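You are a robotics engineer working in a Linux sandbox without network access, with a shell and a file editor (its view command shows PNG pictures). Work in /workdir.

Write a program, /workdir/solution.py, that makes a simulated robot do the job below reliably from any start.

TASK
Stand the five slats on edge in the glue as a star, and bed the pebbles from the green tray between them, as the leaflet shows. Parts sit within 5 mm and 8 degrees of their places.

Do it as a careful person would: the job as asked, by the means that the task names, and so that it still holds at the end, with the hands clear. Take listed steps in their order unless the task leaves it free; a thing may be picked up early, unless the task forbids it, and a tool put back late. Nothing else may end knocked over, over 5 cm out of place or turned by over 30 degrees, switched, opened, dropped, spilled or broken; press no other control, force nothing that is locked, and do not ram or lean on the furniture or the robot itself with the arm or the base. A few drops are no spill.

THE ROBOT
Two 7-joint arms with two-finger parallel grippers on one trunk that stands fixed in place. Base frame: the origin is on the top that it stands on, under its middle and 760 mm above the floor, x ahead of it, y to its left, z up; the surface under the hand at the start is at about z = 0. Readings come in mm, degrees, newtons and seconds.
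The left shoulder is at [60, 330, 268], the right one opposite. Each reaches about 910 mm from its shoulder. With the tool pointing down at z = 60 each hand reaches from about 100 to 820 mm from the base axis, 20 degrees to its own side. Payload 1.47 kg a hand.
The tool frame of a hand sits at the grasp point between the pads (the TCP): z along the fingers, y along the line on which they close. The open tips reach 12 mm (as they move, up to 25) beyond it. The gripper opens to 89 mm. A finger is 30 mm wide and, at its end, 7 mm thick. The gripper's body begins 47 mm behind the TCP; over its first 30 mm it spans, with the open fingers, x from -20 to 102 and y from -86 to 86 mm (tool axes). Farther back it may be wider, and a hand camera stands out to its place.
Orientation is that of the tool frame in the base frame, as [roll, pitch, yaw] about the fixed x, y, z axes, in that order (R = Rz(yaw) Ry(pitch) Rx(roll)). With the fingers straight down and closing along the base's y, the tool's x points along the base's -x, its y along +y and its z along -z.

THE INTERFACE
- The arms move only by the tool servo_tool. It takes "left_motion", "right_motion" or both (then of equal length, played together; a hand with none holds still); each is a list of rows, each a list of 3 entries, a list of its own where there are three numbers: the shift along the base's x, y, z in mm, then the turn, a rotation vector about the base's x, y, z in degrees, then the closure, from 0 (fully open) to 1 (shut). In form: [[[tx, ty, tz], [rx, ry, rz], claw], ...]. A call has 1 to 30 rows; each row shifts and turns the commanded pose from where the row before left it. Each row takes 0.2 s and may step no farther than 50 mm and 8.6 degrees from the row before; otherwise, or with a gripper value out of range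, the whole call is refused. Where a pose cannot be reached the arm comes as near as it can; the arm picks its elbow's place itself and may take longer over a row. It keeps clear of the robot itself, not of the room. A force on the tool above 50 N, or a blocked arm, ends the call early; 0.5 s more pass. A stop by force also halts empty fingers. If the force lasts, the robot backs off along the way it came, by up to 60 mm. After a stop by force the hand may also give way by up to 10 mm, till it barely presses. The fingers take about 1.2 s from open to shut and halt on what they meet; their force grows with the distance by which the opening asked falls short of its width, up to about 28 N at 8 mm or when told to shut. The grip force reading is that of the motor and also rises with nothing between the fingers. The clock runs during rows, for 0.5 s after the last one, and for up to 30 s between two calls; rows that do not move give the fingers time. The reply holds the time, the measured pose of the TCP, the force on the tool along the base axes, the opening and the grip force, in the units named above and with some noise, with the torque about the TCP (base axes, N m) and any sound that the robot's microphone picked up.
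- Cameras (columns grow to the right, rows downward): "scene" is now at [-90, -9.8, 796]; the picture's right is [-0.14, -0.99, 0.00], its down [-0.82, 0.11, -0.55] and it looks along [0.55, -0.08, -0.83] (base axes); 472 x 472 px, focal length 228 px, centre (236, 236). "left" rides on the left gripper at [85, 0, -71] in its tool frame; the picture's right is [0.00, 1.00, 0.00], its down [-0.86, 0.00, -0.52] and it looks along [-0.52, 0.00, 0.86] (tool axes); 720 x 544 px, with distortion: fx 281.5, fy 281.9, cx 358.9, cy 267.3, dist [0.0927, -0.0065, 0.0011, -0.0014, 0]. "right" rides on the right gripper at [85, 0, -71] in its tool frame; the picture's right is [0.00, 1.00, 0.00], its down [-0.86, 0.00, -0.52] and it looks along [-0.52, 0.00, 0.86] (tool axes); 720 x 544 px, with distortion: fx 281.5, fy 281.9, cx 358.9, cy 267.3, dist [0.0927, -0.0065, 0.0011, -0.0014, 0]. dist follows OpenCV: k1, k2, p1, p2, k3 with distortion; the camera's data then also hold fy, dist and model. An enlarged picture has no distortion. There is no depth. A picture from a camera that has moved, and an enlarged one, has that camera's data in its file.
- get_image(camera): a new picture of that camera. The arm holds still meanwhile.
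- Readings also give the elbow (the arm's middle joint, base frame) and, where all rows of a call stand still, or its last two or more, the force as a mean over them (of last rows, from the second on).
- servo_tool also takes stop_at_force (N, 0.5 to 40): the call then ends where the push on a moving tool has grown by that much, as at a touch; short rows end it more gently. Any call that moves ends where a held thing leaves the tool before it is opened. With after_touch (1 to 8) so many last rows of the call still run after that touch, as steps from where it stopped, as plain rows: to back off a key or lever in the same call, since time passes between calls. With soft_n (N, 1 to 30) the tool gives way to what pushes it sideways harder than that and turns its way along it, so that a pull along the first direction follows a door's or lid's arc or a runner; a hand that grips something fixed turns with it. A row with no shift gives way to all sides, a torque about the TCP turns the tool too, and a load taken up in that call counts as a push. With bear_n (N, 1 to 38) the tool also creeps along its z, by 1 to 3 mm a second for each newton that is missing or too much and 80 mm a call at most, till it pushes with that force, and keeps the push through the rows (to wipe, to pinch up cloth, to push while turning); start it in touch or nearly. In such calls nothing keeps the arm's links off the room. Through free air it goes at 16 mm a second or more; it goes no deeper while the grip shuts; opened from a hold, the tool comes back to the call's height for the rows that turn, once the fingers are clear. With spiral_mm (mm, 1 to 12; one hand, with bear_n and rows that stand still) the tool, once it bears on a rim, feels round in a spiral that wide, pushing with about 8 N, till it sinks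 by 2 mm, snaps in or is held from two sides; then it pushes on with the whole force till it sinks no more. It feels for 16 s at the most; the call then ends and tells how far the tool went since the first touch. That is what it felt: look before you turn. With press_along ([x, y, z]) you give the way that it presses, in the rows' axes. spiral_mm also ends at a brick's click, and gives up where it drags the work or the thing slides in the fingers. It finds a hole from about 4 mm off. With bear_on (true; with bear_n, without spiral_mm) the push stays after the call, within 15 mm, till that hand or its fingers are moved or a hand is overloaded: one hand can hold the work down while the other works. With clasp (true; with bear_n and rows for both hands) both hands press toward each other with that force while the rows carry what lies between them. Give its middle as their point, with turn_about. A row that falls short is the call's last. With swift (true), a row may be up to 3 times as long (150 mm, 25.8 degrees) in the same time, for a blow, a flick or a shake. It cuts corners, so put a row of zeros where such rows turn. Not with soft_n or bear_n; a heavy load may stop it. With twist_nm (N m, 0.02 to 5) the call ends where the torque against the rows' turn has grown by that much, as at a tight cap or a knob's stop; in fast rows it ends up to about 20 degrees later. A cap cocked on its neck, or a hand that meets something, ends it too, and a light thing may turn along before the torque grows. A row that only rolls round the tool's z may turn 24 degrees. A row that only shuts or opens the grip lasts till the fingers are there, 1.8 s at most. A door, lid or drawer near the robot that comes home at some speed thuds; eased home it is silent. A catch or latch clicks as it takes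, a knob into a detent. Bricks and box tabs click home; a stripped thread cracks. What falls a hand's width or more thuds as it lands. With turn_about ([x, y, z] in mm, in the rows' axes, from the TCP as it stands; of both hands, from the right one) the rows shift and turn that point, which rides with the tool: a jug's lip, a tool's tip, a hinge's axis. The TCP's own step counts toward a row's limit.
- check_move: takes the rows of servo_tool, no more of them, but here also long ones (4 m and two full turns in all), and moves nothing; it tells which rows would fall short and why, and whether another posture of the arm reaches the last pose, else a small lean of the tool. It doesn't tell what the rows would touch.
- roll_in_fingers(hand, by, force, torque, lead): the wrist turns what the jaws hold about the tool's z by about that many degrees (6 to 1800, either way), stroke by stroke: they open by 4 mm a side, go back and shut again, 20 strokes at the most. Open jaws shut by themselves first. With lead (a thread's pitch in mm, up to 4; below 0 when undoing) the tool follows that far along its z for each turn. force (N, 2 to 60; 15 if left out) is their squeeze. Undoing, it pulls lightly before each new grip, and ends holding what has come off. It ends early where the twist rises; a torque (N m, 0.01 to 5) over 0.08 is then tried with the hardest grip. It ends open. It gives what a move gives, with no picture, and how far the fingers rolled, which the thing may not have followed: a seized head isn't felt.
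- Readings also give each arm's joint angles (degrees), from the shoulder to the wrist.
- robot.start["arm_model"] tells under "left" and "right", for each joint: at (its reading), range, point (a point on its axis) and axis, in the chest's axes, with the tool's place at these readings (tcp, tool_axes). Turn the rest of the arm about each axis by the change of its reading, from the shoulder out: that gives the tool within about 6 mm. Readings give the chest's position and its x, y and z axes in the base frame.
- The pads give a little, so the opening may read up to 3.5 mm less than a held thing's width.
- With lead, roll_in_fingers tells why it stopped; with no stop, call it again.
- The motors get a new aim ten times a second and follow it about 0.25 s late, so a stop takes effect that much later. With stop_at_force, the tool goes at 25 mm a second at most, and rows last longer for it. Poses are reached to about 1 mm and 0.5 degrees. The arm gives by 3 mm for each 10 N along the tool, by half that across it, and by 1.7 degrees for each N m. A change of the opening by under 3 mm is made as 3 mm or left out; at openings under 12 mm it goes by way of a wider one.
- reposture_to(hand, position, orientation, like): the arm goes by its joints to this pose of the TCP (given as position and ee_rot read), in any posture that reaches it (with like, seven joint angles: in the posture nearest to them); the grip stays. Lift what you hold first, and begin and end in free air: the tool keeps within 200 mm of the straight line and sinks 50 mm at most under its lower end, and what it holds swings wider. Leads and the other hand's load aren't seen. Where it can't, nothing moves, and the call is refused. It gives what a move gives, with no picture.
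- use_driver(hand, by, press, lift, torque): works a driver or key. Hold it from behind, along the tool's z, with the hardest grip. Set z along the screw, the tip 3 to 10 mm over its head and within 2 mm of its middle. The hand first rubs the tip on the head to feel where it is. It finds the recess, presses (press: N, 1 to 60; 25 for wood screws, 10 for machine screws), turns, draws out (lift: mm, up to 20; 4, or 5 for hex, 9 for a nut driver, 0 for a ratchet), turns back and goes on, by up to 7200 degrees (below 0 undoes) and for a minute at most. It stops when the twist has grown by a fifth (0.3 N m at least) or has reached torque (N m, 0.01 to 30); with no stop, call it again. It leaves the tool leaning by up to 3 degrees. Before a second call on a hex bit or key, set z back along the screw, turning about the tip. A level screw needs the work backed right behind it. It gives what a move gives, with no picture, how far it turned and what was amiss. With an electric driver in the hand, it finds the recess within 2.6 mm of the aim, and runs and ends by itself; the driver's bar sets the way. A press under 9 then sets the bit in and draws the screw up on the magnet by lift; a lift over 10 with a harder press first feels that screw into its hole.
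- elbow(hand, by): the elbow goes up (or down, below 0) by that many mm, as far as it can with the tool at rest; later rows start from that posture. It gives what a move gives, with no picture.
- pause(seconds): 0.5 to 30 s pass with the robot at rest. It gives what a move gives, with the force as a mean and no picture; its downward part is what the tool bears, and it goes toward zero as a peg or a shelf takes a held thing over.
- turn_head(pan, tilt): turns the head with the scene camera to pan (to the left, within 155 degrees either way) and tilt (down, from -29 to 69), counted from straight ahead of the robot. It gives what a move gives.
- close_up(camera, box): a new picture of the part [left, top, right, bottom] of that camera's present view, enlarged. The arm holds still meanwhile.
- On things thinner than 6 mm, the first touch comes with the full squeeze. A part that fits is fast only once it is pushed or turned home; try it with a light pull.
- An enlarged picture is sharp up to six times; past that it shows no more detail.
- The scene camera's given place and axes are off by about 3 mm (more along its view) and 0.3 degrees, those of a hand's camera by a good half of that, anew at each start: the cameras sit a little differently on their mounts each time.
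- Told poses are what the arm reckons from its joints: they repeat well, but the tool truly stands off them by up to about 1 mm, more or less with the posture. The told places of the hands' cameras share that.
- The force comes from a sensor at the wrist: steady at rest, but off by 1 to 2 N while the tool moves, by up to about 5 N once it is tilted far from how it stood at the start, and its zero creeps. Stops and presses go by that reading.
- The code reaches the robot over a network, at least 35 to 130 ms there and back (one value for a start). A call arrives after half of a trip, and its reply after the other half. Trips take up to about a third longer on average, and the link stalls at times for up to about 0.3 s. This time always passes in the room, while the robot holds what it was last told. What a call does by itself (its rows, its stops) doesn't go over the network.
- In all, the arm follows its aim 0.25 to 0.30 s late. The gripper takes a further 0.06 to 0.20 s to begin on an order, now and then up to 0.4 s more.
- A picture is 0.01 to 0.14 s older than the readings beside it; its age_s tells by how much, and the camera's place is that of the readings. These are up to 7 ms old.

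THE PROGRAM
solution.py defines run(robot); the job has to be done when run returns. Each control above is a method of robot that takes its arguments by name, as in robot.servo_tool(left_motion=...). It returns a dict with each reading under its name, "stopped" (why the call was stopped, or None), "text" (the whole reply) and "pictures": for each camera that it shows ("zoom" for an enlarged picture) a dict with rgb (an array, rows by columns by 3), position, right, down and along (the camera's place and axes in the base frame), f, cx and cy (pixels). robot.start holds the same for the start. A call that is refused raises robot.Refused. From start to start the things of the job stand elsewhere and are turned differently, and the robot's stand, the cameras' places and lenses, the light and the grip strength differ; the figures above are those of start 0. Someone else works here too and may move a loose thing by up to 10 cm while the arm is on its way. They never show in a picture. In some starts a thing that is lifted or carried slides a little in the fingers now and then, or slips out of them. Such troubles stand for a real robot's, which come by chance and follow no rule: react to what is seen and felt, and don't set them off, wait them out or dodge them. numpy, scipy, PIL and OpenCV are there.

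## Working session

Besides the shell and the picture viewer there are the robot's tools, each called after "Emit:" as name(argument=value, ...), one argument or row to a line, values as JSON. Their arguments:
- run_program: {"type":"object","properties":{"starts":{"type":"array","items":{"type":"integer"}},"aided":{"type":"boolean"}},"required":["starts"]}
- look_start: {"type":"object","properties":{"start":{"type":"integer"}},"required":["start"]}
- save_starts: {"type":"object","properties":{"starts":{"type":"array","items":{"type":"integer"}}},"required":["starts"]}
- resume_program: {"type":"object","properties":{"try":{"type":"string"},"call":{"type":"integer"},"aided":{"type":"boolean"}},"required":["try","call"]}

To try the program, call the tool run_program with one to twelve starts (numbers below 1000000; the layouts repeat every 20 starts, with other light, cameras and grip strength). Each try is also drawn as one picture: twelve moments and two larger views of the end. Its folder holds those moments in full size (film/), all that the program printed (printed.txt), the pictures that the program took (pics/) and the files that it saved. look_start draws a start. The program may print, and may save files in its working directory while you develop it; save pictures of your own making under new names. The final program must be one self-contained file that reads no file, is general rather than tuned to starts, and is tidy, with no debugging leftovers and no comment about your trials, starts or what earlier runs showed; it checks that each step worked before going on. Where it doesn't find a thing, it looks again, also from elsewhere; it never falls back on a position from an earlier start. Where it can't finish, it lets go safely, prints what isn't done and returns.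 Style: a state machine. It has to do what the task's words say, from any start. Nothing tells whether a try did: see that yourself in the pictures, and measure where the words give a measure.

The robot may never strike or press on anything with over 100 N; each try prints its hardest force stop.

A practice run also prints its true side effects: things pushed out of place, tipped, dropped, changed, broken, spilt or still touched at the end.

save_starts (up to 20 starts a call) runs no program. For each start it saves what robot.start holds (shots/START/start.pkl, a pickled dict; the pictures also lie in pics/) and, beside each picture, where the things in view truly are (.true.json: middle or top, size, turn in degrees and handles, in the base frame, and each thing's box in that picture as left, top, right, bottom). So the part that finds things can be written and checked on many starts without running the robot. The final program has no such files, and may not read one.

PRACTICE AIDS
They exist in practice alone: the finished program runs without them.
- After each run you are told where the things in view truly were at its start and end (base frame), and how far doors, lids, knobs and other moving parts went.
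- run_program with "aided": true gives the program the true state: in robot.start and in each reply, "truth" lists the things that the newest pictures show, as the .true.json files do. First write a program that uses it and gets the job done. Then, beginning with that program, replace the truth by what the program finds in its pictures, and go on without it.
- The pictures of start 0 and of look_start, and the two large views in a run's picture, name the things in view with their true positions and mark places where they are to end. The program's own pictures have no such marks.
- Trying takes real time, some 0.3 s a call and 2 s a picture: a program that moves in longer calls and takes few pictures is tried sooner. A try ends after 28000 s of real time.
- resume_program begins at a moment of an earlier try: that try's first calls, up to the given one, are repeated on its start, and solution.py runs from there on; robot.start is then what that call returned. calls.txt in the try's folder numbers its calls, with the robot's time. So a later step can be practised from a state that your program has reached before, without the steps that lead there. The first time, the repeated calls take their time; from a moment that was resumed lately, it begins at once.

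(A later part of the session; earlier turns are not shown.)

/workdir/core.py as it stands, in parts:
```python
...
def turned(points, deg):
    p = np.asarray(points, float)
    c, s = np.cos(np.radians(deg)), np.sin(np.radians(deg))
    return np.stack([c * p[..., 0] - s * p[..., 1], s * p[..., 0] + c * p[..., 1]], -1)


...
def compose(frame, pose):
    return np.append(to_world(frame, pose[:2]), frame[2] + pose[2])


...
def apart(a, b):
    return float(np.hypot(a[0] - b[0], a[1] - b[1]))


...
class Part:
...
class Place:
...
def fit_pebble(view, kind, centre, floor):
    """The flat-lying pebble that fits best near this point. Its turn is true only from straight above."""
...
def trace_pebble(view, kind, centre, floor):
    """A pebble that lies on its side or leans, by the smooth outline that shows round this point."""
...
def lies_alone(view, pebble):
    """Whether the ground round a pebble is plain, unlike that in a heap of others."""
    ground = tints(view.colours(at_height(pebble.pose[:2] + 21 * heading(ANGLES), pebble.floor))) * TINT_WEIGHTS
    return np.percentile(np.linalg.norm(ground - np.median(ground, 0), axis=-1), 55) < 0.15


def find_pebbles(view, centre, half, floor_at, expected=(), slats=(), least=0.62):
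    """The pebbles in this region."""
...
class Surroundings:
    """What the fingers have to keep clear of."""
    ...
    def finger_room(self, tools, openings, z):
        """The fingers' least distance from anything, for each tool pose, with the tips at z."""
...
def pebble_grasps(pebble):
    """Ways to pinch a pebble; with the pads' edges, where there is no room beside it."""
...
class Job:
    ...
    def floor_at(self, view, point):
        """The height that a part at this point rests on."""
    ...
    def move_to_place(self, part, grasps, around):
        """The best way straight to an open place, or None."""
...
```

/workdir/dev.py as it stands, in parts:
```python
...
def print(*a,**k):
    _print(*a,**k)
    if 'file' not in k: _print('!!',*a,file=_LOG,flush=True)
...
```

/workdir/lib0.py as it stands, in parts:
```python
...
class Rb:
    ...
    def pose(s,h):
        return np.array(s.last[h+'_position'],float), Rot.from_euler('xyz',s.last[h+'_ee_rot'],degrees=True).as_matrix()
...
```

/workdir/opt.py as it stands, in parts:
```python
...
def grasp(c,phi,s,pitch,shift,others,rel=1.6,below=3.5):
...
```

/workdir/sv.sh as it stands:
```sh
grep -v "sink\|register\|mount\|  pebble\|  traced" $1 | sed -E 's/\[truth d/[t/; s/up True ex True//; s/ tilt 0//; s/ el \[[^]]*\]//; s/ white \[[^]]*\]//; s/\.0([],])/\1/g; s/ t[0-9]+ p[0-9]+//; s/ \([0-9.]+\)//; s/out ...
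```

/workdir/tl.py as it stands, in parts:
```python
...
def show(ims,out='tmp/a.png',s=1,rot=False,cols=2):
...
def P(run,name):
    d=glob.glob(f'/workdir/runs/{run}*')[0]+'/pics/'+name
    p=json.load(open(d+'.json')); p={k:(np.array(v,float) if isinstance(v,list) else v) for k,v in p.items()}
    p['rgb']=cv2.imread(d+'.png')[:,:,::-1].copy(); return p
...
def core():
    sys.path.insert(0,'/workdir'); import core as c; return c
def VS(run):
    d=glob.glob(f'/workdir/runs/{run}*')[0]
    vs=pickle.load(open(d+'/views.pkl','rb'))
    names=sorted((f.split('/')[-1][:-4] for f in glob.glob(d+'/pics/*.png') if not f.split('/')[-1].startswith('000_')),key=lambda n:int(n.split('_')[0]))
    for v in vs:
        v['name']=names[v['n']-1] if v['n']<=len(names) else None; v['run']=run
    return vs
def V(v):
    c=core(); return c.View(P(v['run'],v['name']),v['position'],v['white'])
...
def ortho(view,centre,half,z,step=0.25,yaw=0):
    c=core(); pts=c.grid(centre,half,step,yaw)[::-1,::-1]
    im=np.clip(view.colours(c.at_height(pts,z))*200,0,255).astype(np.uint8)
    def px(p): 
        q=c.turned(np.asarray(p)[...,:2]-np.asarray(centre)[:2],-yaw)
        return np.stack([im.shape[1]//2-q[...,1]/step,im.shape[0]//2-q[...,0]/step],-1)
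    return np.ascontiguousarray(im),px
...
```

Emit:
run_program(
  starts=[24,29,36,42,45,47],
  aided=true,
)

```text
start 24: the program ran to its end; ended at 2388 s after 1247 calls; force stops 0; side effects: none; picture: runs/023_start24/film.png
truly, at the start (base frame, mm): painted slat middle [312.0, 267.0, 19.0], turned -83.0 degrees; painted slat middle [317.0, 227.0, 19.0], turned -83.0 degrees; painted slat middle [322.0, 187.0, 19.0], turned -83.0 degrees; painted slat middle [326.0, 147.0, 19.0], turned -83.0 degrees; painted slat middle [331.0, 108.0, 19.0], turned -83.0 degrees; oval pebble middle [504.0, -254.0, 13.0], turned -5.0 degrees; oval pebble middle [450.0, -403.0, 13.0], turned 4.0 degrees; oval pebble middle [509.0, -402.0, 12.0], turned -11.0 degrees; oval pebble middle [395.0, -302.0, 12.0], turned -10.0 degrees; oval pebble middle [509.0, -350.0, 12.0], turned -10.0 degrees; oval pebble middle [396.0, -201.0, 12.0], turned 4.0 degrees; oval pebble middle [507.0, -202.0, 12.0], turned -23.0 degrees; oval pebble middle [393.0, -253.0, 12.0], turned -20.0 degrees; oval pebble middle [396.0, -403.0, 12.0], turned -15.0 degrees; oval pebble middle [449.0, -303.0, 12.0], turned 12.0 degrees; oval pebble middle [448.0, -253.0, 12.0], turned 16.0 degrees
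truly, at the end (base frame, mm): painted slat middle [307.0, -86.0, 19.0], turned -50.0 degrees; painted slat middle [411.0, -81.0, 19.0], turned -126.0 degrees; painted slat middle [306.0, -8.0, 19.0], turned 54.0 degrees; painted slat middle [410.0, -5.0, 19.0], turned -50.0 degrees; painted slat middle [359.0, -44.0, 19.0], turned 3.0 degrees; oval pebble middle [315.0, -48.0, 17.0], turned 2.0 degrees; oval pebble middle [400.0, -42.0, 17.0], turned -2.0 degrees; oval pebble middle [283.0, -67.0, 17.0], turned -108.0 degrees; oval pebble middle [432.0, -22.0, 17.0], turned -107.0 degrees; oval pebble middle [283.0, -27.0, 17.0], turned -68.0 degrees; oval pebble middle [416.0, -154.0, 9.0], turned 75.0 degrees; oval pebble middle [337.0, -1.0, 17.0], turned -74.0 degrees; oval pebble middle [381.0, -87.0, 17.0], turned -72.0 degrees; oval pebble middle [379.0, 0.0, 17.0], turned -103.0 degrees; oval pebble middle [338.0, -90.0, 17.0], turned -103.0 degrees; oval pebble middle [311.0, 14.0, 16.0], turned -33.0 degrees
CARRY: the slat part has left the fingers
PICK: a finger met something beside the slat part
PICK: a finger met something beside the slat part
PICK: a finger met something beside the slat part
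PICK: a finger met something beside the slat part
PICK: a finger met something beside the slat part
PICK: a finger met something beside the slat part
PICK: a finger met something beside the slat part
PICK: a finger met something beside the slat part
PICK: a finger met something beside the slat part
PICK: a finger met something beside the slat part
PICK: a finger met something beside the slat part
PICK: a finger met something beside the slat part
PICK: a finger met something beside the slat part
PICK: a finger met something beside the slat part
PICK: a finger met something beside the slat part
PICK: a finger met something beside the slat part
PICK: a finger met something beside the slat part
PICK: a finger met something beside the slat part
PICK: a finger met something beside the slat part
CARRY: the red part has left the fingers
PICK: the red part does not show where it was
CARRY: the tan part has left the fingers
FIND: no tan part is to be found
FIND: no tan part is to be found
Not done: the tan part at [75.0, -20.0] on the board.

start 29: the program ran to its end; ended at 1780 s after 958 calls; force stops 0; side effects: none; picture: runs/023_start29/film.png
truly, at the start (base frame, mm): painted slat middle [334.0, 210.0, 19.0], turned -83.0 degrees; painted slat middle [339.0, 171.0, 19.0], turned -83.0 degrees; painted slat middle [344.0, 131.0, 19.0], turned -83.0 degrees; painted slat middle [349.0, 91.0, 19.0], turned -83.0 degrees; painted slat middle [354.0, 51.0, 19.0], turned -83.0 degrees; oval pebble middle [502.0, -294.0, 13.0], turned -5.0 degrees; oval pebble middle [449.0, -444.0, 13.0], turned 5.0 degrees; oval pebble middle [508.0, -443.0, 12.0], turned -10.0 degrees; oval pebble middle [394.0, -343.0, 12.0], turned -10.0 degrees; oval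 pebble middle [508.0, -390.0, 12.0], turned -10.0 degrees; oval pebble middle [394.0, -242.0, 12.0], turned 5.0 degrees; oval pebble middle [506.0, -242.0, 12.0], turned -23.0 degrees; oval pebble middle [391.0, -294.0, 12.0], turned -20.0 degrees; oval pebble middle [396.0, -444.0, 12.0], turned -14.0 degrees; oval pebble middle [447.0, -343.0, 12.0], turned 12.0 degrees; oval pebble middle [447.0, -294.0, 12.0], turned 17.0 degrees
truly, at the end (base frame, mm): painted slat middle [293.0, -128.0, 19.0], turned -54.0 degrees; painted slat middle [397.0, -130.0, 19.0], turned -130.0 degrees; painted slat middle [294.0, -51.0, 19.0], turned -130.0 degrees; painted slat middle [346.0, -91.0, 19.0], turned -2.0 degrees; painted slat middle [401.0, -55.0, 19.0], turned -54.0 degrees; oval pebble middle [303.0, -92.0, 17.0], turned -1.0 degrees; oval pebble middle [389.0, -93.0, 17.0], turned -3.0 degrees; oval pebble middle [270.0, -108.0, 17.0], turned -111.0 degrees; oval pebble middle [272.0, -69.0, 17.0], turned -73.0 degrees; oval pebble middle [423.0, -111.0, 17.0], turned -72.0 degrees; oval pebble middle [326.0, -134.0, 16.0], turned -108.0 degrees; oval pebble middle [367.0, -136.0, 16.0], turned -77.0 degrees; oval pebble middle [372.0, -48.0, 16.0], turned -107.0 degrees; oval pebble middle [327.0, -46.0, 16.0], turned -78.0 degrees; oval pebble middle [390.0, -154.0, 16.0], turned -37.0 degrees; oval pebble middle [299.0, -151.0, 16.0], turned -143.0 degrees
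CARRY: the slat part has left the fingers
CARRY: the tan part has left the fingers
CARRY: the grey part has left the fingers
PICK: a finger met something beside the grey part
PICK: a finger met something beside the grey part
PICK: a finger met something beside the grey part
The star is complete.

start 36: the program ran to its end; ended at 1894 s after 1002 calls; force stops 0; side effects: none; picture: runs/023_start36/film.png
truly, at the start (base frame, mm): painted slat middle [423.0, 250.0, 19.0], turned -116.0 degrees; painted slat middle [406.0, 213.0, 19.0], turned -116.0 degrees; painted slat middle [389.0, 177.0, 19.0], turned -116.0 degrees; painted slat middle [372.0, 141.0, 19.0], turned -116.0 degrees; painted slat middle [355.0, 105.0, 19.0], turned -116.0 degrees; oval pebble middle [504.0, -254.0, 13.0], turned -5.0 degrees; oval pebble middle [450.0, -403.0, 13.0], turned 4.0 degrees; oval pebble middle [509.0, -402.0, 12.0], turned -11.0 degrees; oval pebble middle [395.0, -302.0, 12.0], turned -10.0 degrees; oval pebble middle [509.0, -350.0, 12.0], turned -10.0 degrees; oval pebble middle [396.0, -201.0, 12.0], turned 4.0 degrees; oval pebble middle [507.0, -202.0, 12.0], turned -23.0 degrees; oval pebble middle [393.0, -253.0, 12.0], turned -20.0 degrees; oval pebble middle [396.0, -403.0, 12.0], turned -15.0 degrees; oval pebble middle [449.0, -303.0, 12.0], turned 12.0 degrees; oval pebble middle [448.0, -253.0, 12.0], turned 16.0 degrees
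truly, at the end (base frame, mm): painted slat middle [310.0, -81.0, 19.0], turned 130.0 degrees; painted slat middle [414.0, -80.0, 19.0], turned -126.0 degrees; painted slat middle [306.0, -6.0, 19.0], turned -126.0 degrees; painted slat middle [411.0, -4.0, 19.0], turned 130.0 degrees; painted slat middle [360.0, -43.0, 19.0], turned -176.0 degrees; oval pebble middle [317.0, -46.0, 17.0], turned 2.0 degrees; oval pebble middle [404.0, -42.0, 17.0], turned 2.0 degrees; oval pebble middle [436.0, -61.0, 17.0], turned -69.0 degrees; oval pebble middle [283.0, -24.0, 17.0], turned -68.0 degrees; oval pebble middle [283.0, -65.0, 17.0], turned -105.0 degrees; oval pebble middle [435.0, -21.0, 17.0], turned -109.0 degrees; oval pebble middle [380.0, -88.0, 16.0], turned -75.0 degrees; oval pebble middle [339.0, -87.0, 16.0], turned -103.0 degrees; oval pebble middle [380.0, 1.0, 16.0], turned -103.0 degrees; oval pebble middle [407.0, -104.0, 16.0], turned -33.0 degrees; oval pebble middle [403.0, 19.0, 16.0], turned -141.0 degrees
truly, parts that move: blower dial turns from 0 (shut) to 100 (open) degrees: 0 at the start, 0 to 0 on the way, 0 at the end
CARRY: the slat part has left the fingers
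CARRY: the tan part has left the fingers
PICK: the tan part does not show where it was
PICK: the tan part does not show where it was
CARRY: the tan part has left the fingers
PICK: the tan part does not show where it was
The star is complete.

start 42: the program ran to its end; ended at 1497 s after 846 calls; force stops 0; side effects: none; picture: runs/023_start42/film.png
truly, at the start (base frame, mm): painted slat middle [308.0, 251.0, 19.0], turned -58.0 degrees; painted slat middle [329.0, 217.0, 19.0], turned -58.0 degrees; painted slat middle [350.0, 183.0, 19.0], turned -58.0 degrees; painted slat middle [371.0, 149.0, 19.0], turned -58.0 degrees; painted slat middle [392.0, 115.0, 19.0], turned -58.0 degrees; oval pebble middle [504.0, -254.0, 13.0], turned -5.0 degrees; oval pebble middle [450.0, -403.0, 13.0], turned 4.0 degrees; oval pebble middle [509.0, -402.0, 12.0], turned -11.0 degrees; oval pebble middle [395.0, -302.0, 12.0], turned -10.0 degrees; oval pebble middle [509.0, -350.0, 12.0], turned -10.0 degrees; oval pebble middle [396.0, -201.0, 12.0], turned 4.0 degrees; oval pebble middle [507.0, -202.0, 12.0], turned -23.0 degrees; oval pebble middle [393.0, -253.0, 12.0], turned -20.0 degrees; oval pebble middle [396.0, -403.0, 12.0], turned -15.0 degrees; oval pebble middle [449.0, -303.0, 12.0], turned 12.0 degrees; oval pebble middle [448.0, -253.0, 12.0], turned 16.0 degrees
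truly, at the end (base frame, mm): painted slat middle [307.0, -90.0, 19.0], turned -51.0 degrees; painted slat middle [308.0, -13.0, 19.0], turned 52.0 degrees; painted slat middle [412.0, -13.0, 19.0], turned -52.0 degrees; painted slat middle [361.0, -51.0, 19.0], turned 0.0 degrees; painted slat middle [412.0, -90.0, 19.0], turned -128.0 degrees; oval pebble middle [317.0, -52.0, 17.0], turned 1.0 degrees; oval pebble middle [403.0, -50.0, 17.0], turned 1.0 degrees; oval pebble middle [284.0, -71.0, 17.0], turned -111.0 degrees; oval pebble middle [283.0, -32.0, 17.0], turned -70.0 degrees; oval pebble middle [438.0, -70.0, 17.0], turned -70.0 degrees; oval pebble middle [435.0, -30.0, 17.0], turned -109.0 degrees; oval pebble middle [380.0, -96.0, 16.0], turned -75.0 degrees; oval pebble middle [339.0, -95.0, 16.0], turned -103.0 degrees; oval pebble middle [314.0, -114.0, 16.0], turned -145.0 degrees; oval pebble middle [405.0, 10.0, 16.0], turned -142.0 degrees; oval pebble middle [406.0, -113.0, 16.0], turned -34.0 degrees
truly, parts that move: blower dial turns from 0 (shut) to 100 (open) degrees: 0 at the start, 0 to 0 on the way, 0 at the end
CARRY: the slat part has left the fingers
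PICK: the fingers closed to 0.0 mm on a width of 21.3 mm
STAND_UP: the left arm did not get there: stopped in row 4 (left hand): the held thing left the tool; the commanded pose is now the measured one
PICK: the slat part does not show where it was
SET_DOWN: the slat part came to rest on something as it was set aside
CARRY: the tan part has left the fingers
CARRY: the tan part has left the fingers
SET_DOWN: the black part came to rest 16 mm above the glue
The star is complete.

start 45: the program crashed; ended at 2784 s after 1501 calls; force stops 0; side effects: none; picture: runs/023_start45/film.png
truly, at the start (base frame, mm): painted slat middle [389.0, 255.0, 19.0], turned -92.0 degrees; painted slat middle [388.0, 215.0, 19.0], turned -92.0 degrees; painted slat middle [387.0, 175.0, 19.0], turned -92.0 degrees; painted slat middle [385.0, 135.0, 19.0], turned -92.0 degrees; painted slat middle [384.0, 95.0, 19.0], turned -92.0 degrees; oval pebble middle [504.0, -254.0, 13.0], turned -5.0 degrees; oval pebble middle [450.0, -403.0, 13.0], turned 4.0 degrees; oval pebble middle [509.0, -402.0, 12.0], turned -11.0 degrees; oval pebble middle [395.0, -302.0, 12.0], turned -10.0 degrees; oval pebble middle [509.0, -350.0, 12.0], turned -10.0 degrees; oval pebble middle [396.0, -201.0, 12.0], turned 4.0 degrees; oval pebble middle [507.0, -202.0, 12.0], turned -23.0 degrees; oval pebble middle [393.0, -253.0, 12.0], turned -20.0 degrees; oval pebble middle [396.0, -403.0, 12.0], turned -15.0 degrees; oval pebble middle [464.0, -316.0, 12.0], turned -119.0 degrees; oval pebble middle [448.0, -253.0, 12.0], turned 16.0 degrees
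truly, at the end (base frame, mm): painted slat middle [306.0, -85.0, 19.0], turned -49.0 degrees; painted slat middle [306.0, -8.0, 19.0], turned -126.0 degrees; painted slat middle [412.0, -81.0, 19.0], turned 53.0 degrees; painted slat middle [410.0, -5.0, 19.0], turned -50.0 degrees; painted slat middle [356.0, -45.0, 19.0], turned -5.0 degrees; oval pebble middle [424.0, -158.0, 9.0], turned 7.0 degrees; oval pebble middle [284.0, -26.0, 17.0], turned -69.0 degrees; oval pebble middle [435.0, -22.0, 17.0], turned -108.0 degrees; oval pebble middle [381.0, -87.0, 16.0], turned -74.0 degrees; oval pebble middle [459.0, -361.0, 12.0], turned -10.0 degrees; oval pebble middle [448.0, -253.0, 12.0], turned 16.0 degrees; oval pebble middle [507.0, -303.0, 12.0], turned 16.0 degrees; oval pebble middle [452.0, -202.0, 12.0], turned 19.0 degrees; oval pebble middle [396.0, -351.0, 12.0], turned -5.0 degrees; pebble tray middle [450.0, -302.0, 6.0], turned -90.0 degrees; glue dish middle [420.0, -490.0, 25.0], turned -90.0 degrees
CARRY: the slat part has left the fingers
SET_DOWN: the slat part came to rest 8 mm above the glue
CARRY: the red part has left the fingers
PICK: the red part does not show where it was
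CARRY: the red part has left the fingers
FIND: no red part is to be found
FIND: no red part is to be found
too many calls

start 47: the program ran to its end; ended at 1645 s after 928 calls; force stops 0; side effects: none; picture: runs/023_start47/film.png
truly, at the start (base frame, mm): painted slat middle [345.0, 219.0, 19.0], turned -74.0 degrees; painted slat middle [356.0, 181.0, 19.0], turned -74.0 degrees; painted slat middle [367.0, 142.0, 19.0], turned -74.0 degrees; painted slat middle [379.0, 104.0, 19.0], turned -74.0 degrees; painted slat middle [390.0, 65.0, 19.0], turned -74.0 degrees; oval pebble middle [504.0, -304.0, 13.0], turned -5.0 degrees; oval pebble middle [450.0, -453.0, 13.0], turned 4.0 degrees; oval pebble middle [509.0, -452.0, 12.0], turned -11.0 degrees; oval pebble middle [395.0, -352.0, 12.0], turned -10.0 degrees; oval pebble middle [509.0, -399.0, 12.0], turned -10.0 degrees; oval pebble middle [396.0, -251.0, 12.0], turned 4.0 degrees; oval pebble middle [508.0, -252.0, 12.0], turned -23.0 degrees; oval pebble middle [393.0, -303.0, 12.0], turned -20.0 degrees; oval pebble middle [396.0, -453.0, 12.0], turned -15.0 degrees; oval pebble middle [449.0, -353.0, 12.0], turned 12.0 degrees; oval pebble middle [448.0, -303.0, 12.0], turned 16.0 degrees
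truly, at the end (base frame, mm): painted slat middle [308.0, -136.0, 19.0], turned -49.0 degrees; painted slat middle [413.0, -131.0, 19.0], turned -126.0 degrees; painted slat middle [305.0, -58.0, 19.0], turned -126.0 degrees; painted slat middle [358.0, -93.0, 19.0], turned 4.0 degrees; painted slat middle [408.0, -52.0, 19.0], turned -50.0 degrees; oval pebble middle [316.0, -97.0, 17.0], turned 3.0 degrees; oval pebble middle [402.0, -92.0, 17.0], turned 2.0 degrees; oval pebble middle [437.0, -109.0, 17.0], turned -68.0 degrees; oval pebble middle [282.0, -78.0, 17.0], turned -69.0 degrees; oval pebble middle [282.0, -116.0, 17.0], turned -106.0 degrees; oval pebble middle [434.0, -71.0, 17.0], turned -108.0 degrees; oval pebble middle [337.0, -52.0, 16.0], turned -73.0 degrees; oval pebble middle [383.0, -138.0, 16.0], turned -72.0 degrees; oval pebble middle [339.0, -139.0, 16.0], turned -100.0 degrees; oval pebble middle [314.0, -157.0, 16.0], turned -142.0 degrees; oval pebble middle [407.0, -155.0, 16.0], turned -32.0 degrees
truly, parts that move: blower dial turns from 0 (shut) to 100 (open) degrees: 0 at the start, 0 to 0 on the way, 0 at the end
CARRY: the slat part has left the fingers
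CARRY: the black part has left the fingers
PICK: a finger met something beside the black part
CARRY: the black part has left the fingers
PICK: the black part does not show where it was
The star is complete.
```

```bash
cd /workdir && echo S45; sh sv.sh runs/023_start45/log.txt | awk '/no red part/{f=1} f' | grep -v "^[0-9]* recover\|^[0-9]* set_down\|^[0-9]* carry\|^[0-9]* pick" | cut -c1-140 | sed -n '1,4p;30,62p'; echo S29;  sh sv.sh runs/023_start29/log.txt | awk '/FORCED/{f=1} f' | head -24 | cut -c1-150
```

```text
S45
!! FIND: no red part is to be found
491 review board [359.12, -45.06, 1.38] n 6
508 find
!! FIND: no red part is to be found
662 plan black grasp [-0.4, -10, 270] w 26.2 4.5 4.0 cost 4.3 to ASIDE shift [446.2, -362.5, -23.2] room 11.3
679 review board [359.19, -45.21, 1.48] n 11
684 find black [463.2, -316.3, -118.4] 4.0 True of 7 [t [0.8, 0.3] z 12.0 dyaw -1]
684 plan black grasp [-0, 0.3, 185] w 20.9 4.5 4.0 cost 3.9 to ASIDE shift [434.2, -306.5, -118.4] room 23.6
701 review board [359.48, -45.31, 1.48] n 11
706 find black [434.7, -306.3, -118.1] 4.0 True of 7 [t [0.3, 0.3] z 12.0 dyaw -1]
706 plan black grasp [-14, -0.9, 185] w 20.9 4.5 4.0 cost 2.5 to [-20.3, 42.6, -75.5] shift [-0.5, 1] room 1.2
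726 review board [359.27, -44.77, 1.28] n 12
       black [-20.3, 42.6, -75.5] err [-0.3, -0.5, 0.5] 0.6  [t [-0.7, 1.1] z 16.0 dyaw -0]
731 find black [446.1, -362.6, -23.3] 4.0 True of 6 [t [-0.1, 0.6] z 12.0 dyaw 0]
731 plan black grasp [-15.4, 4.5, 345] w 21.1 4.5 4.0 cost 8.7 to [20.3, 42.6, -104.5] shift [0, 2.2] room -0.3
752 review board [359.62, -45.27, 1.23] n 13
       black [20.3, 42.6, -104.5] err [1, 2.9, -1.1] 3.1  [t [0.1, 1.3] z 16.0 dyaw -1]
757 find black [396.5, -403.2, -14.5] 4.0 True of 5 [t [-0.5, 0.2] z 12.0 dyaw -0]
757 plan black grasp [-0.4, 0, 270] w 26.2 4.5 4.0 cost 0.0 to ASIDE shift [446.2, -314.5, -14.5] room 22.4
774 review board [359.36, -45.17, 1.23] n 13
779 find black [446.4, -314.9, -14] 4.0 True of 5 [t [-0.4, 0.9] z 12.0 dyaw 0]
779 plan black grasp [-0, 0.3, 185] w 20.9 4.5 4.0 cost 0.0 to ASIDE shift [446.2, -314.5, -14] room 24.6
796 review board [359.42, -45.43, 1.26] n 13
801 find black [446.4, -314.3, -13.9] 4.0 True of 5 [t [-0.4, 0.3] z 12.0 dyaw -0]
801 plan black grasp [-0, 0.3, 185] w 20.9 4.5 4.0 cost 0.0 to ASIDE shift [446.2, -314.5, -13.9] room 24.5
818 review board [359.53, -45.42, 1.19] n 13
823 find black [445.8, -314.4, -13.6] 4.0 True of 5 [t [0.2, 0.4] z 12.0 dyaw -0]
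823 plan black grasp [-0, 0.3, 185] w 20.9 4.5 4.0 cost 0.0 to ASIDE shift [446.2, -314.5, -13.6] room 24.7
840 review board [359.41, -45.31, 1.25] n 13
844 find black [445.2, -314.3, -13.5] 4.0 True of 5 [t [-0.2, 0.3] z 12.0 dyaw -0]
844 plan black grasp [-0, 0.3, 185] w 20.9 4.5 4.0 cost 0.0 to ASIDE shift [446.2, -314.5, -13.5] room 24.5
861 review board [359.41, -45.2, 1.26] n 13
866 find black [446.1, -314.3, -13.3] 4.0 True of 5 [t [-0.1, 0.3] z 12.0 dyaw 0]
866 plan black grasp [-0, 0.3, 185] w 20.9 4.5 4.0 cost 0.0 to ASIDE shift [446.2, -314.5, -13.3] room 24.6
883 review board [359.46, -45.43, 1.28] n 13
887 find black [446.7, -314.9, -13.5] 4.0 True of 5 [t [0.3, 0.9] z 12.0 dyaw -1]
887 plan black grasp [-0, 0.3, 185] w 20.9 4.5 4.0 cost 0.0 to ASIDE shift [446.2, -314.5, -13.5] room 24.3
S29
   FORCED DROP row 6 of 12
91 carry [352.6, -107.5, 75.7, 93.7, 0, 0] op 0.0 j [99, 31, -46, 113, 30, 48, -51] 
!! CARRY: the slat part has left the fingers
92 recover [352.6, -107.5, 75.7, 93.7, 0, 0] op 0.0 j [99, 31, -46, 113, 30, 48, -51] 
99 review board [348.8, -93.84, -4.31] n 1
       STRAY slat [11.9, 6, 88.5] True True 0.88 [t [-1.1, -1.2] z 19.0 dyaw 1]
       slat [0, 0, 90] err [11.9, 6, -1.5] 13.3  [t [-1.1, -1.2] z 19.0 dyaw 1]
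99 find slat [361.1, -88.8, 84.2] 8.3 True of 3 [t [-1.1, -1.2] z 19.0 dyaw 1]
99 plan slat grasp [0, 0, 0] w 8.0 10.0 6.0 cost 0.0 to [0, 0, 90] shift [0, 0] room 50.0
107 pick [360.6, -89.6, 76.3, 84.7, 0, -0.2] op 8.1 j [81, 23, -28, 117, 16, 43, -52] [360.3, -89.5, 84.5]
110 carry [347.3, -93.1, 75.5, 85.7, 0, 0.2] op 8.1 j [84, 23, -30, 118, 16, 44, -50] 
115 set_down [347.3, -94.4, 76.2, 85.6, 0.1, 0.2] op 12.1 j [83, 23, -29, 118, 16, 44, -50] 
117 review board [348.47, -93.59, -4.31] n 1
       slat [0, 0, 90] err [-0.4, 1.3, -0.2] 1.3  [t [-1.1, -0.7] z 19.0 dyaw 1]
124 find slat [338.1, 23, 93.7] 8.0 False of 4 [t [-0.1, -1] z 12.0 dyaw 86 tilt 90]
124 plan slat grasp [32, 0, 180] w 21.3 2.0 6.0 cost 0.0 to ASIDE shift [338.1, 23, 93.7] room 50.0
133 pick [334.9, 57.4, 75.8, 273.1, 0.1, 0] op 21.1 j [38, 0, 7, 145, -0, 35, 138] [337.5, 25, 93.4]
146 stand_up [380.1, -270, 289.9, 360, 0, -0.2] op 8.1 j [62, -41, -38, 133, -24, 82, -145] 
146 recover [380.1, -270, 289.9, 360, 0, -0.2] op 8.1 j [62, -41, -38, 133, -24, 82, -145] 
149 carry [219.1, -115, 75.7, 85.8, 0.3, -0.2] op 8.1 j [-1, -43, 63, 165, 51, 51, 112] 
154 set_down [217.9, -116, 76.4, 85.8, 0.2, -0.3] op 12.1 j [5, -38, 58, 166, 45, 47, 116] 
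157 review board [348.57, -93.79, -4.16] n 1
167 find slat [221.5, -84.9, 85.3] 0.0 True of 4 [t [-0.5, -0.1] z 11.0 dyaw 1 tilt 1]
167 plan slat grasp [0, 0, 0] w 8.0 10.0 6.0 cost 0.0 to [50.1, 37.6, 38] shift [1.8, 1.1] room 28.4
```

```bash
cd /workdir && cat > t_gap.py <<'E'
from tl import *
c=core()
ims=[]
for run,pt,kind in (('023_start24',(416,-154),'tan'),('023_start45',(424,-158),'red')):
    vs=VS(run)
    n=0
    for v in vs:
        if v['state']=='find' and v['position'][2]>280 and v['position'][2]<330 and abs(v['position'][0]-pt[0])<100 and abs(v['position'][1]-pt[1])<110 and any('oval' in t['name'] and c.apart(t['centre'],pt)<3 for t in v['truth'] or []):
            vv=V(v); p=c.fit_pebble(vv,kind,np.array(pt,float),0.0); q=c.trace_pebble(vv,kind,np.array(pt,float),0.0)
            j=c.Job.__new__(c.Job); j.board=v['ctx']['board']; j.tray=v['ctx']['tray']
            f=c.find_pebbles(vv,np.array(pt,float),(30,30),j.floor_at)
            print(run,v['name'],v['position'].round(),'fit %.2f %.2f'%(p.fit,q.fit),'alone',c.lies_alone(vv,p),'floor',j.floor_at(vv,np.array(pt,float)),[(x.kind,x.pose.round()) for x in f])
            ims.append(ortho(vv,pt,(50,50),8,0.3)[0]); n+=1
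            if n==3: break
show(ims,cols=6)
E
python t_gap.py
```

```text
023_start24 883_zoom [ 449. -163.  319.] fit 0.97 0.97 alone False floor 0.0 []
023_start24 904_zoom [ 448. -165.  319.] fit 0.97 0.97 alone False floor 0.0 []
023_start24 1262_zoom [359. -45. 311.] fit 0.97 0.97 alone False floor 0.0 []
023_start45 529_zoom [ 447. -165.  317.] fit 1.00 1.00 alone False floor 0.0 []
023_start45 548_zoom [ 447. -164.  317.] fit 1.00 1.00 alone False floor 0.0 []
```

View /workdir/tmp/a.png

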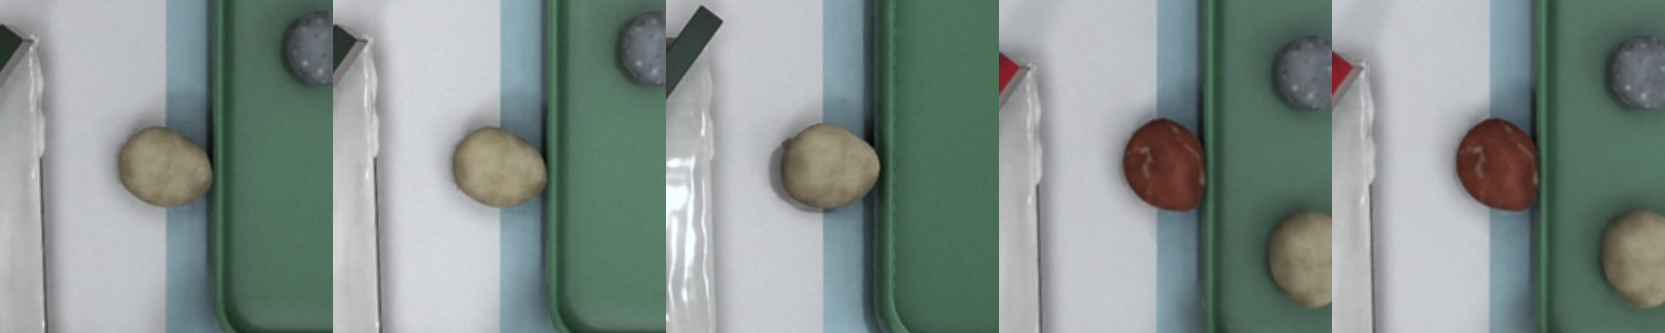

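```bash
cd /workdir && cat > t_wedge.py <<'E'
from tl import *
c=core(); import re
class A: 
    def strain(s,t): return np.zeros(len(t))
j=c.Job.__new__(c.Job); j.board=np.array([357.,-46,0]); j.tray=None; j.arm=A(); j.part=None
def cost(dx,dyaw,lat,q,dy=0,along=0):
    a,b=q
    parts=[c.Part('slat',c.compose(j.board,np.array([dx*a,dy*b,90+dyaw])),c.GLUE_Z)]
    for (x,y) in c.QUARTERS:
        p=np.array([51.9*x,38.7*y,38.*x*y])
        if (x,y)==q: p[:2]+=lat*np.array([-np.sin(np.radians(38))*a,np.cos(np.radians(38))*b])
        parts.append(c.Part('slat',c.compose(j.board,p),c.GLUE_Z))
    around=c.Surroundings(parts,j.board,None,[])
    pl=c.Place(4,'black',np.array([20.3*a,42.6*b,-90-14.5*a*b])); j.open_places=[pl]
    part=c.Part('black',np.array([450.,-300,0]),c.TRAY_Z,True,True)
    g=[x for x in c.pebble_grasps(part) if x.gap==4]
    m=j.move_to_place(part,g,around)
    return 'none' if m is None else '%.1f/%.1f/%.1f'%(m.cost,c.apart(m.goal,c.compose(j.board,pl.pose)),around.finger_room(c.compose(m.goal,m.grasp.pose),m.grasp.width+2.6,c.GLUE_Z+4.5))
for dx,lat in ((0,0),(1,0),(0,1),(1,1),(2,0),(2,1),(1,2),(2,2),(3,2),(3,3)):
    print('cross in',dx,'diag in',lat,[cost(dx,0,lat,q) for q in c.QUARTERS],flush=True)
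# natural errors
R=[]
for f in glob.glob('runs/020_*/log.txt')+glob.glob('runs/02[23]_*/log.txt'):
    L=open(f).read().split('\n')
    for i,l in enumerate(L):
        m=re.match(r'\s+slat (\[.*?\]) err (\[.*?\])',l)
        if m and 'set_down' in L[i-2] and 'review' in L[i-1]:
            p,e=np.array(eval(m[1])),np.array(eval(m[2])); d=c.turned(e[:2]-np.sign(p[:2])*c.SLAT_EASE,-p[2])
            R.append((p[0]==0,d[0],d[1],e[2]))
R=np.array(R); print(len(R))
for k in (1,0):
    r=R[R[:,0]==k]; print('cross' if k else 'diag',len(r),'along',np.percentile(abs(r[:,1]),[50,80,90,100]).round(1),'lat',np.percentile(abs(r[:,2]),[50,80,90,100]).round(1),'yaw',np.percentile(abs(r[:,3]),[50,80,90,100]).round(1))
E
python t_wedge.py
```

```text
cross in 0 diag in 0 ['5.7/1.1/-0.1', '4.9/1.1/0.8', '3.3/1.1/0.5', '4.5/2.2/0.8']
cross in 1 diag in 0 ['6.9/2.2/-0.2', '6.0/1.1/0.2', '4.8/2.2/0.3', '5.7/2.2/0.6']
cross in 0 diag in 1 ['6.3/2.2/0.0', '5.9/1.1/0.3', '3.7/1.1/0.3', '4.8/2.2/0.6']
cross in 1 diag in 1 ['7.5/3.1/0.1', '6.8/2.2/0.4', '5.1/2.2/0.2', '6.2/2.2/0.3']
cross in 2 diag in 0 ['8.7/3.1/0.1', '7.2/2.2/0.2', '5.0/2.2/0.2', '5.7/2.2/0.6']
cross in 2 diag in 1 ['9.8/3.1/-0.3', '9.3/1.1/-0.8', '6.6/2.2/-0.4', '6.4/2.2/0.2']
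cross in 1 diag in 2 ['8.6/2.2/-0.6', '9.1/1.1/-0.7', '6.1/3.1/0.6', '7.4/2.2/-0.4']
cross in 2 diag in 2 ['11.0/3.1/-0.9', '9.8/3.1/-0.2', '7.5/3.1/-0.2', '8.2/3.1/0.0']
cross in 3 diag in 2 ['none', '10.2/3.1/-0.3', '7.5/3.1/-0.2', '9.4/3.1/-0.4']
cross in 3 diag in 3 ['none', '10.2/3.1/-0.3', '9.2/3.1/-0.7', '9.4/3.1/-0.4']
105
cross 22 along [0.5 1.1 1.3 2.9] lat [0.4 0.7 0.9 1. ] yaw [0.2 0.4 0.5 0.6]
diag 83 along [0.6 1.  1.2 3.1] lat [0.5 0.8 1.1 2. ] yaw [0.2 0.4 0.5 0.9]
```

```bash
cd /workdir && sh sv.sh runs/023_start24/log.txt | awk '/FORCED/{f=1} /find red/{exit} f' | grep "FORCED\|find\|plan\|pick\|STRAY\|stand_up" | sed -E 's/ j \[[^]]*\]//' | cut -c1-125 | awk 'NR<14 || (NR>52 && NR<76)'; python - <<'E'
from tl import *
c=core()
vs=VS('023_start24'); ims=[]
k=[v for v in vs if v['state']=='find' and v['ctx']['part'] and 110<v['call']<135]
for v in k[:4]: print(v['name'],v['position'].round()); ims.append(P(v['run'],v['name'])['rgb'])
show(ims,cols=4,s=0.6)
E
```

```text
   FORCED DROP row 5 of 11
95 find slat [305, 53, 167.5] 0.0 False of 3 [t [-1, -1] z 8.0 dyaw 1 tilt 68]
95 plan slat grasp [32, 0, 180] w 21.3 2.0 6.0 cost 0.0 to ASIDE shift [305, 53, 167.5] room 9.5
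100 pick [274.1, 59.1, 32.8, -12.5, 0.2, 0] op 33.6 [305.4, 52.1, 167.4]
110 find slat [305.1, 53, 167.5] 0.0 False of 3 [t [-1.1, -1] z 8.0 dyaw 1 tilt 68]
110 plan slat grasp [24, 0, 180] w 21.3 2.0 6.0 cost 1.0 to ASIDE shift [305.1, 53, 167.5] room 7.5
115 pick [281.5, 57, 32.6, -12, 0, 0.1] op 33.6 [305, 51.9, 167.5]
125 find slat [304.9, 52.8, 167.5] 0.0 False of 3 [t [-0.9, -0.8] z 8.0 dyaw 1 tilt 68]
125 plan slat grasp [40, 0, 180] w 21.3 2.0 6.0 cost 1.0 to ASIDE shift [304.9, 52.8, 167.5] room 11.3
130 pick [266.3, 61.3, 32.5, -12.1, 0.2, 0.1] op 33.6 [305.1, 52.7, 167.5]
140 find slat [305, 52.7, 167.4] 0.0 False of 3 [t [-1, -0.7] z 8.0 dyaw 1 tilt 68]
140 plan slat grasp [-16, 0, 0] w 8.0 10.0 6.0 cost 7.8 to ASIDE shift [230.7, -48.6, 91.8] room 50.0
148 pick [359, -60.6, 76.2, 91.9, 0.1, 0.1] op 8.1 [358.8, -44.8, 92]
352 find slat [305.3, 52, 167.4] 0.0 False of 4 [t [-1.3, -1] z 4.0 dyaw 11 tilt 90]
352 plan slat grasp [48, 0, 180] w 21.3 2.0 6.0 cost 8.0 to ASIDE shift [305.3, 52, 167.4] room 12.7
357 pick [257.5, 61.4, 32.5, -12.5, 0.1, 0.1] op 33.6 [304.6, 51.9, 167.7]
367 find slat [305, 52.3, 167.7] 0.0 False of 4 [t [-1, -0.3] z 4.0 dyaw 11 tilt 90]
367 plan slat grasp [40, 0, 180] w 21.3 2.0 6.0 cost 9.0 to ASIDE shift [305, 52.3, 167.7] room 10.6
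372 pick [265.7, 59.9, 32.8, -12.5, 0.1, 0.1] op 32.7 [303.8, 52, 167.6]
381 find slat [305.1, 51.5, 168.8] 0.0 False of 4 [t [-1.1, -0.5] z 4.0 dyaw 14 tilt 90]
381 plan slat grasp [24, 0, 180] w 21.3 2.0 6.0 cost 10.0 to ASIDE shift [305.1, 51.5, 168.8] room 5.8
386 pick [281.2, 55.8, 32.7, -11, 0.1, -0.4] op 33.6 [304.2, 50.9, 168.8]
396 find slat [304.6, 50.8, 169.8] 0.0 False of 4 [t [-0.6, -0.8] z 4.0 dyaw 9 tilt 90]
396 plan slat grasp [48, 0, 180] w 21.3 2.0 6.0 cost 10.0 to ASIDE shift [304.6, 50.8, 169.8] room 10.1
404 pick [256.5, 58.4, 76.7, -10, -0.1, 0] op 21.3 [303.8, 50.6, 169.7]
417 stand_up [379.6, -270.3, 290.1, 360, 0, -0.1] op 8.1 
438 find slat [232.2, -47.9, 91.7] 0.0 True of 3 [t [-0.2, -0.1] z 11.0 dyaw 0]
438 plan slat grasp [-16, 0, 0] w 8.0 10.0 6.0 cost 1.3 to [0, 0, 90] shift [0, 0] room 2.6
446 pick [232.8, -64.4, 76, 91.7, 0, 0] op 8.1 [232.3, -48.3, 91.8]
463 find slat [200.2, -49.8, 91.9] 0.0 True of 3 [t [-1.2, -1.2] z 11.0 dyaw 0 tilt 178]
463 plan slat grasp [0, 0, 0] w 8.0 10.0 6.0 cost 0.0 to [-50.1, 37.6, -38] shift [-1.8, 1.1] room 28.6
471 pick [199.8, -50.8, 76.7, 91.9, -0.2, -0.2] op 8.1 [199.4, -51, 92]
490 find slat [325.5, 214.2, 8.6] 8.0 True of 2 [t [-0.5, -1.2] z 19.0 dyaw -1]
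490 plan slat grasp [0, 0, 180] w 8.0 10.0 6.0 cost 0.1 to [50.1, -37.6, -38] shift [2.4, -1.1] room 28.3
498 pick [326, 214.2, 76.4, 189.1, 0.2, -0.1] op 8.1 [325.7, 213.8, 8.7]
513 find slat [319.5, 254.2, 8.6] 8.0 True of 1 [t [-0.5, -1.2] z 19.0 dyaw 0]Traceback (most recent call last):
  File "<stdin>", line 6, in <module>
  File "/workdir/tl.py", line 9, in show
    H=max(i.shape[0] for i in o);W=max(i.shape[1] for i in o)
ValueError: max() iterable argument is empty
```

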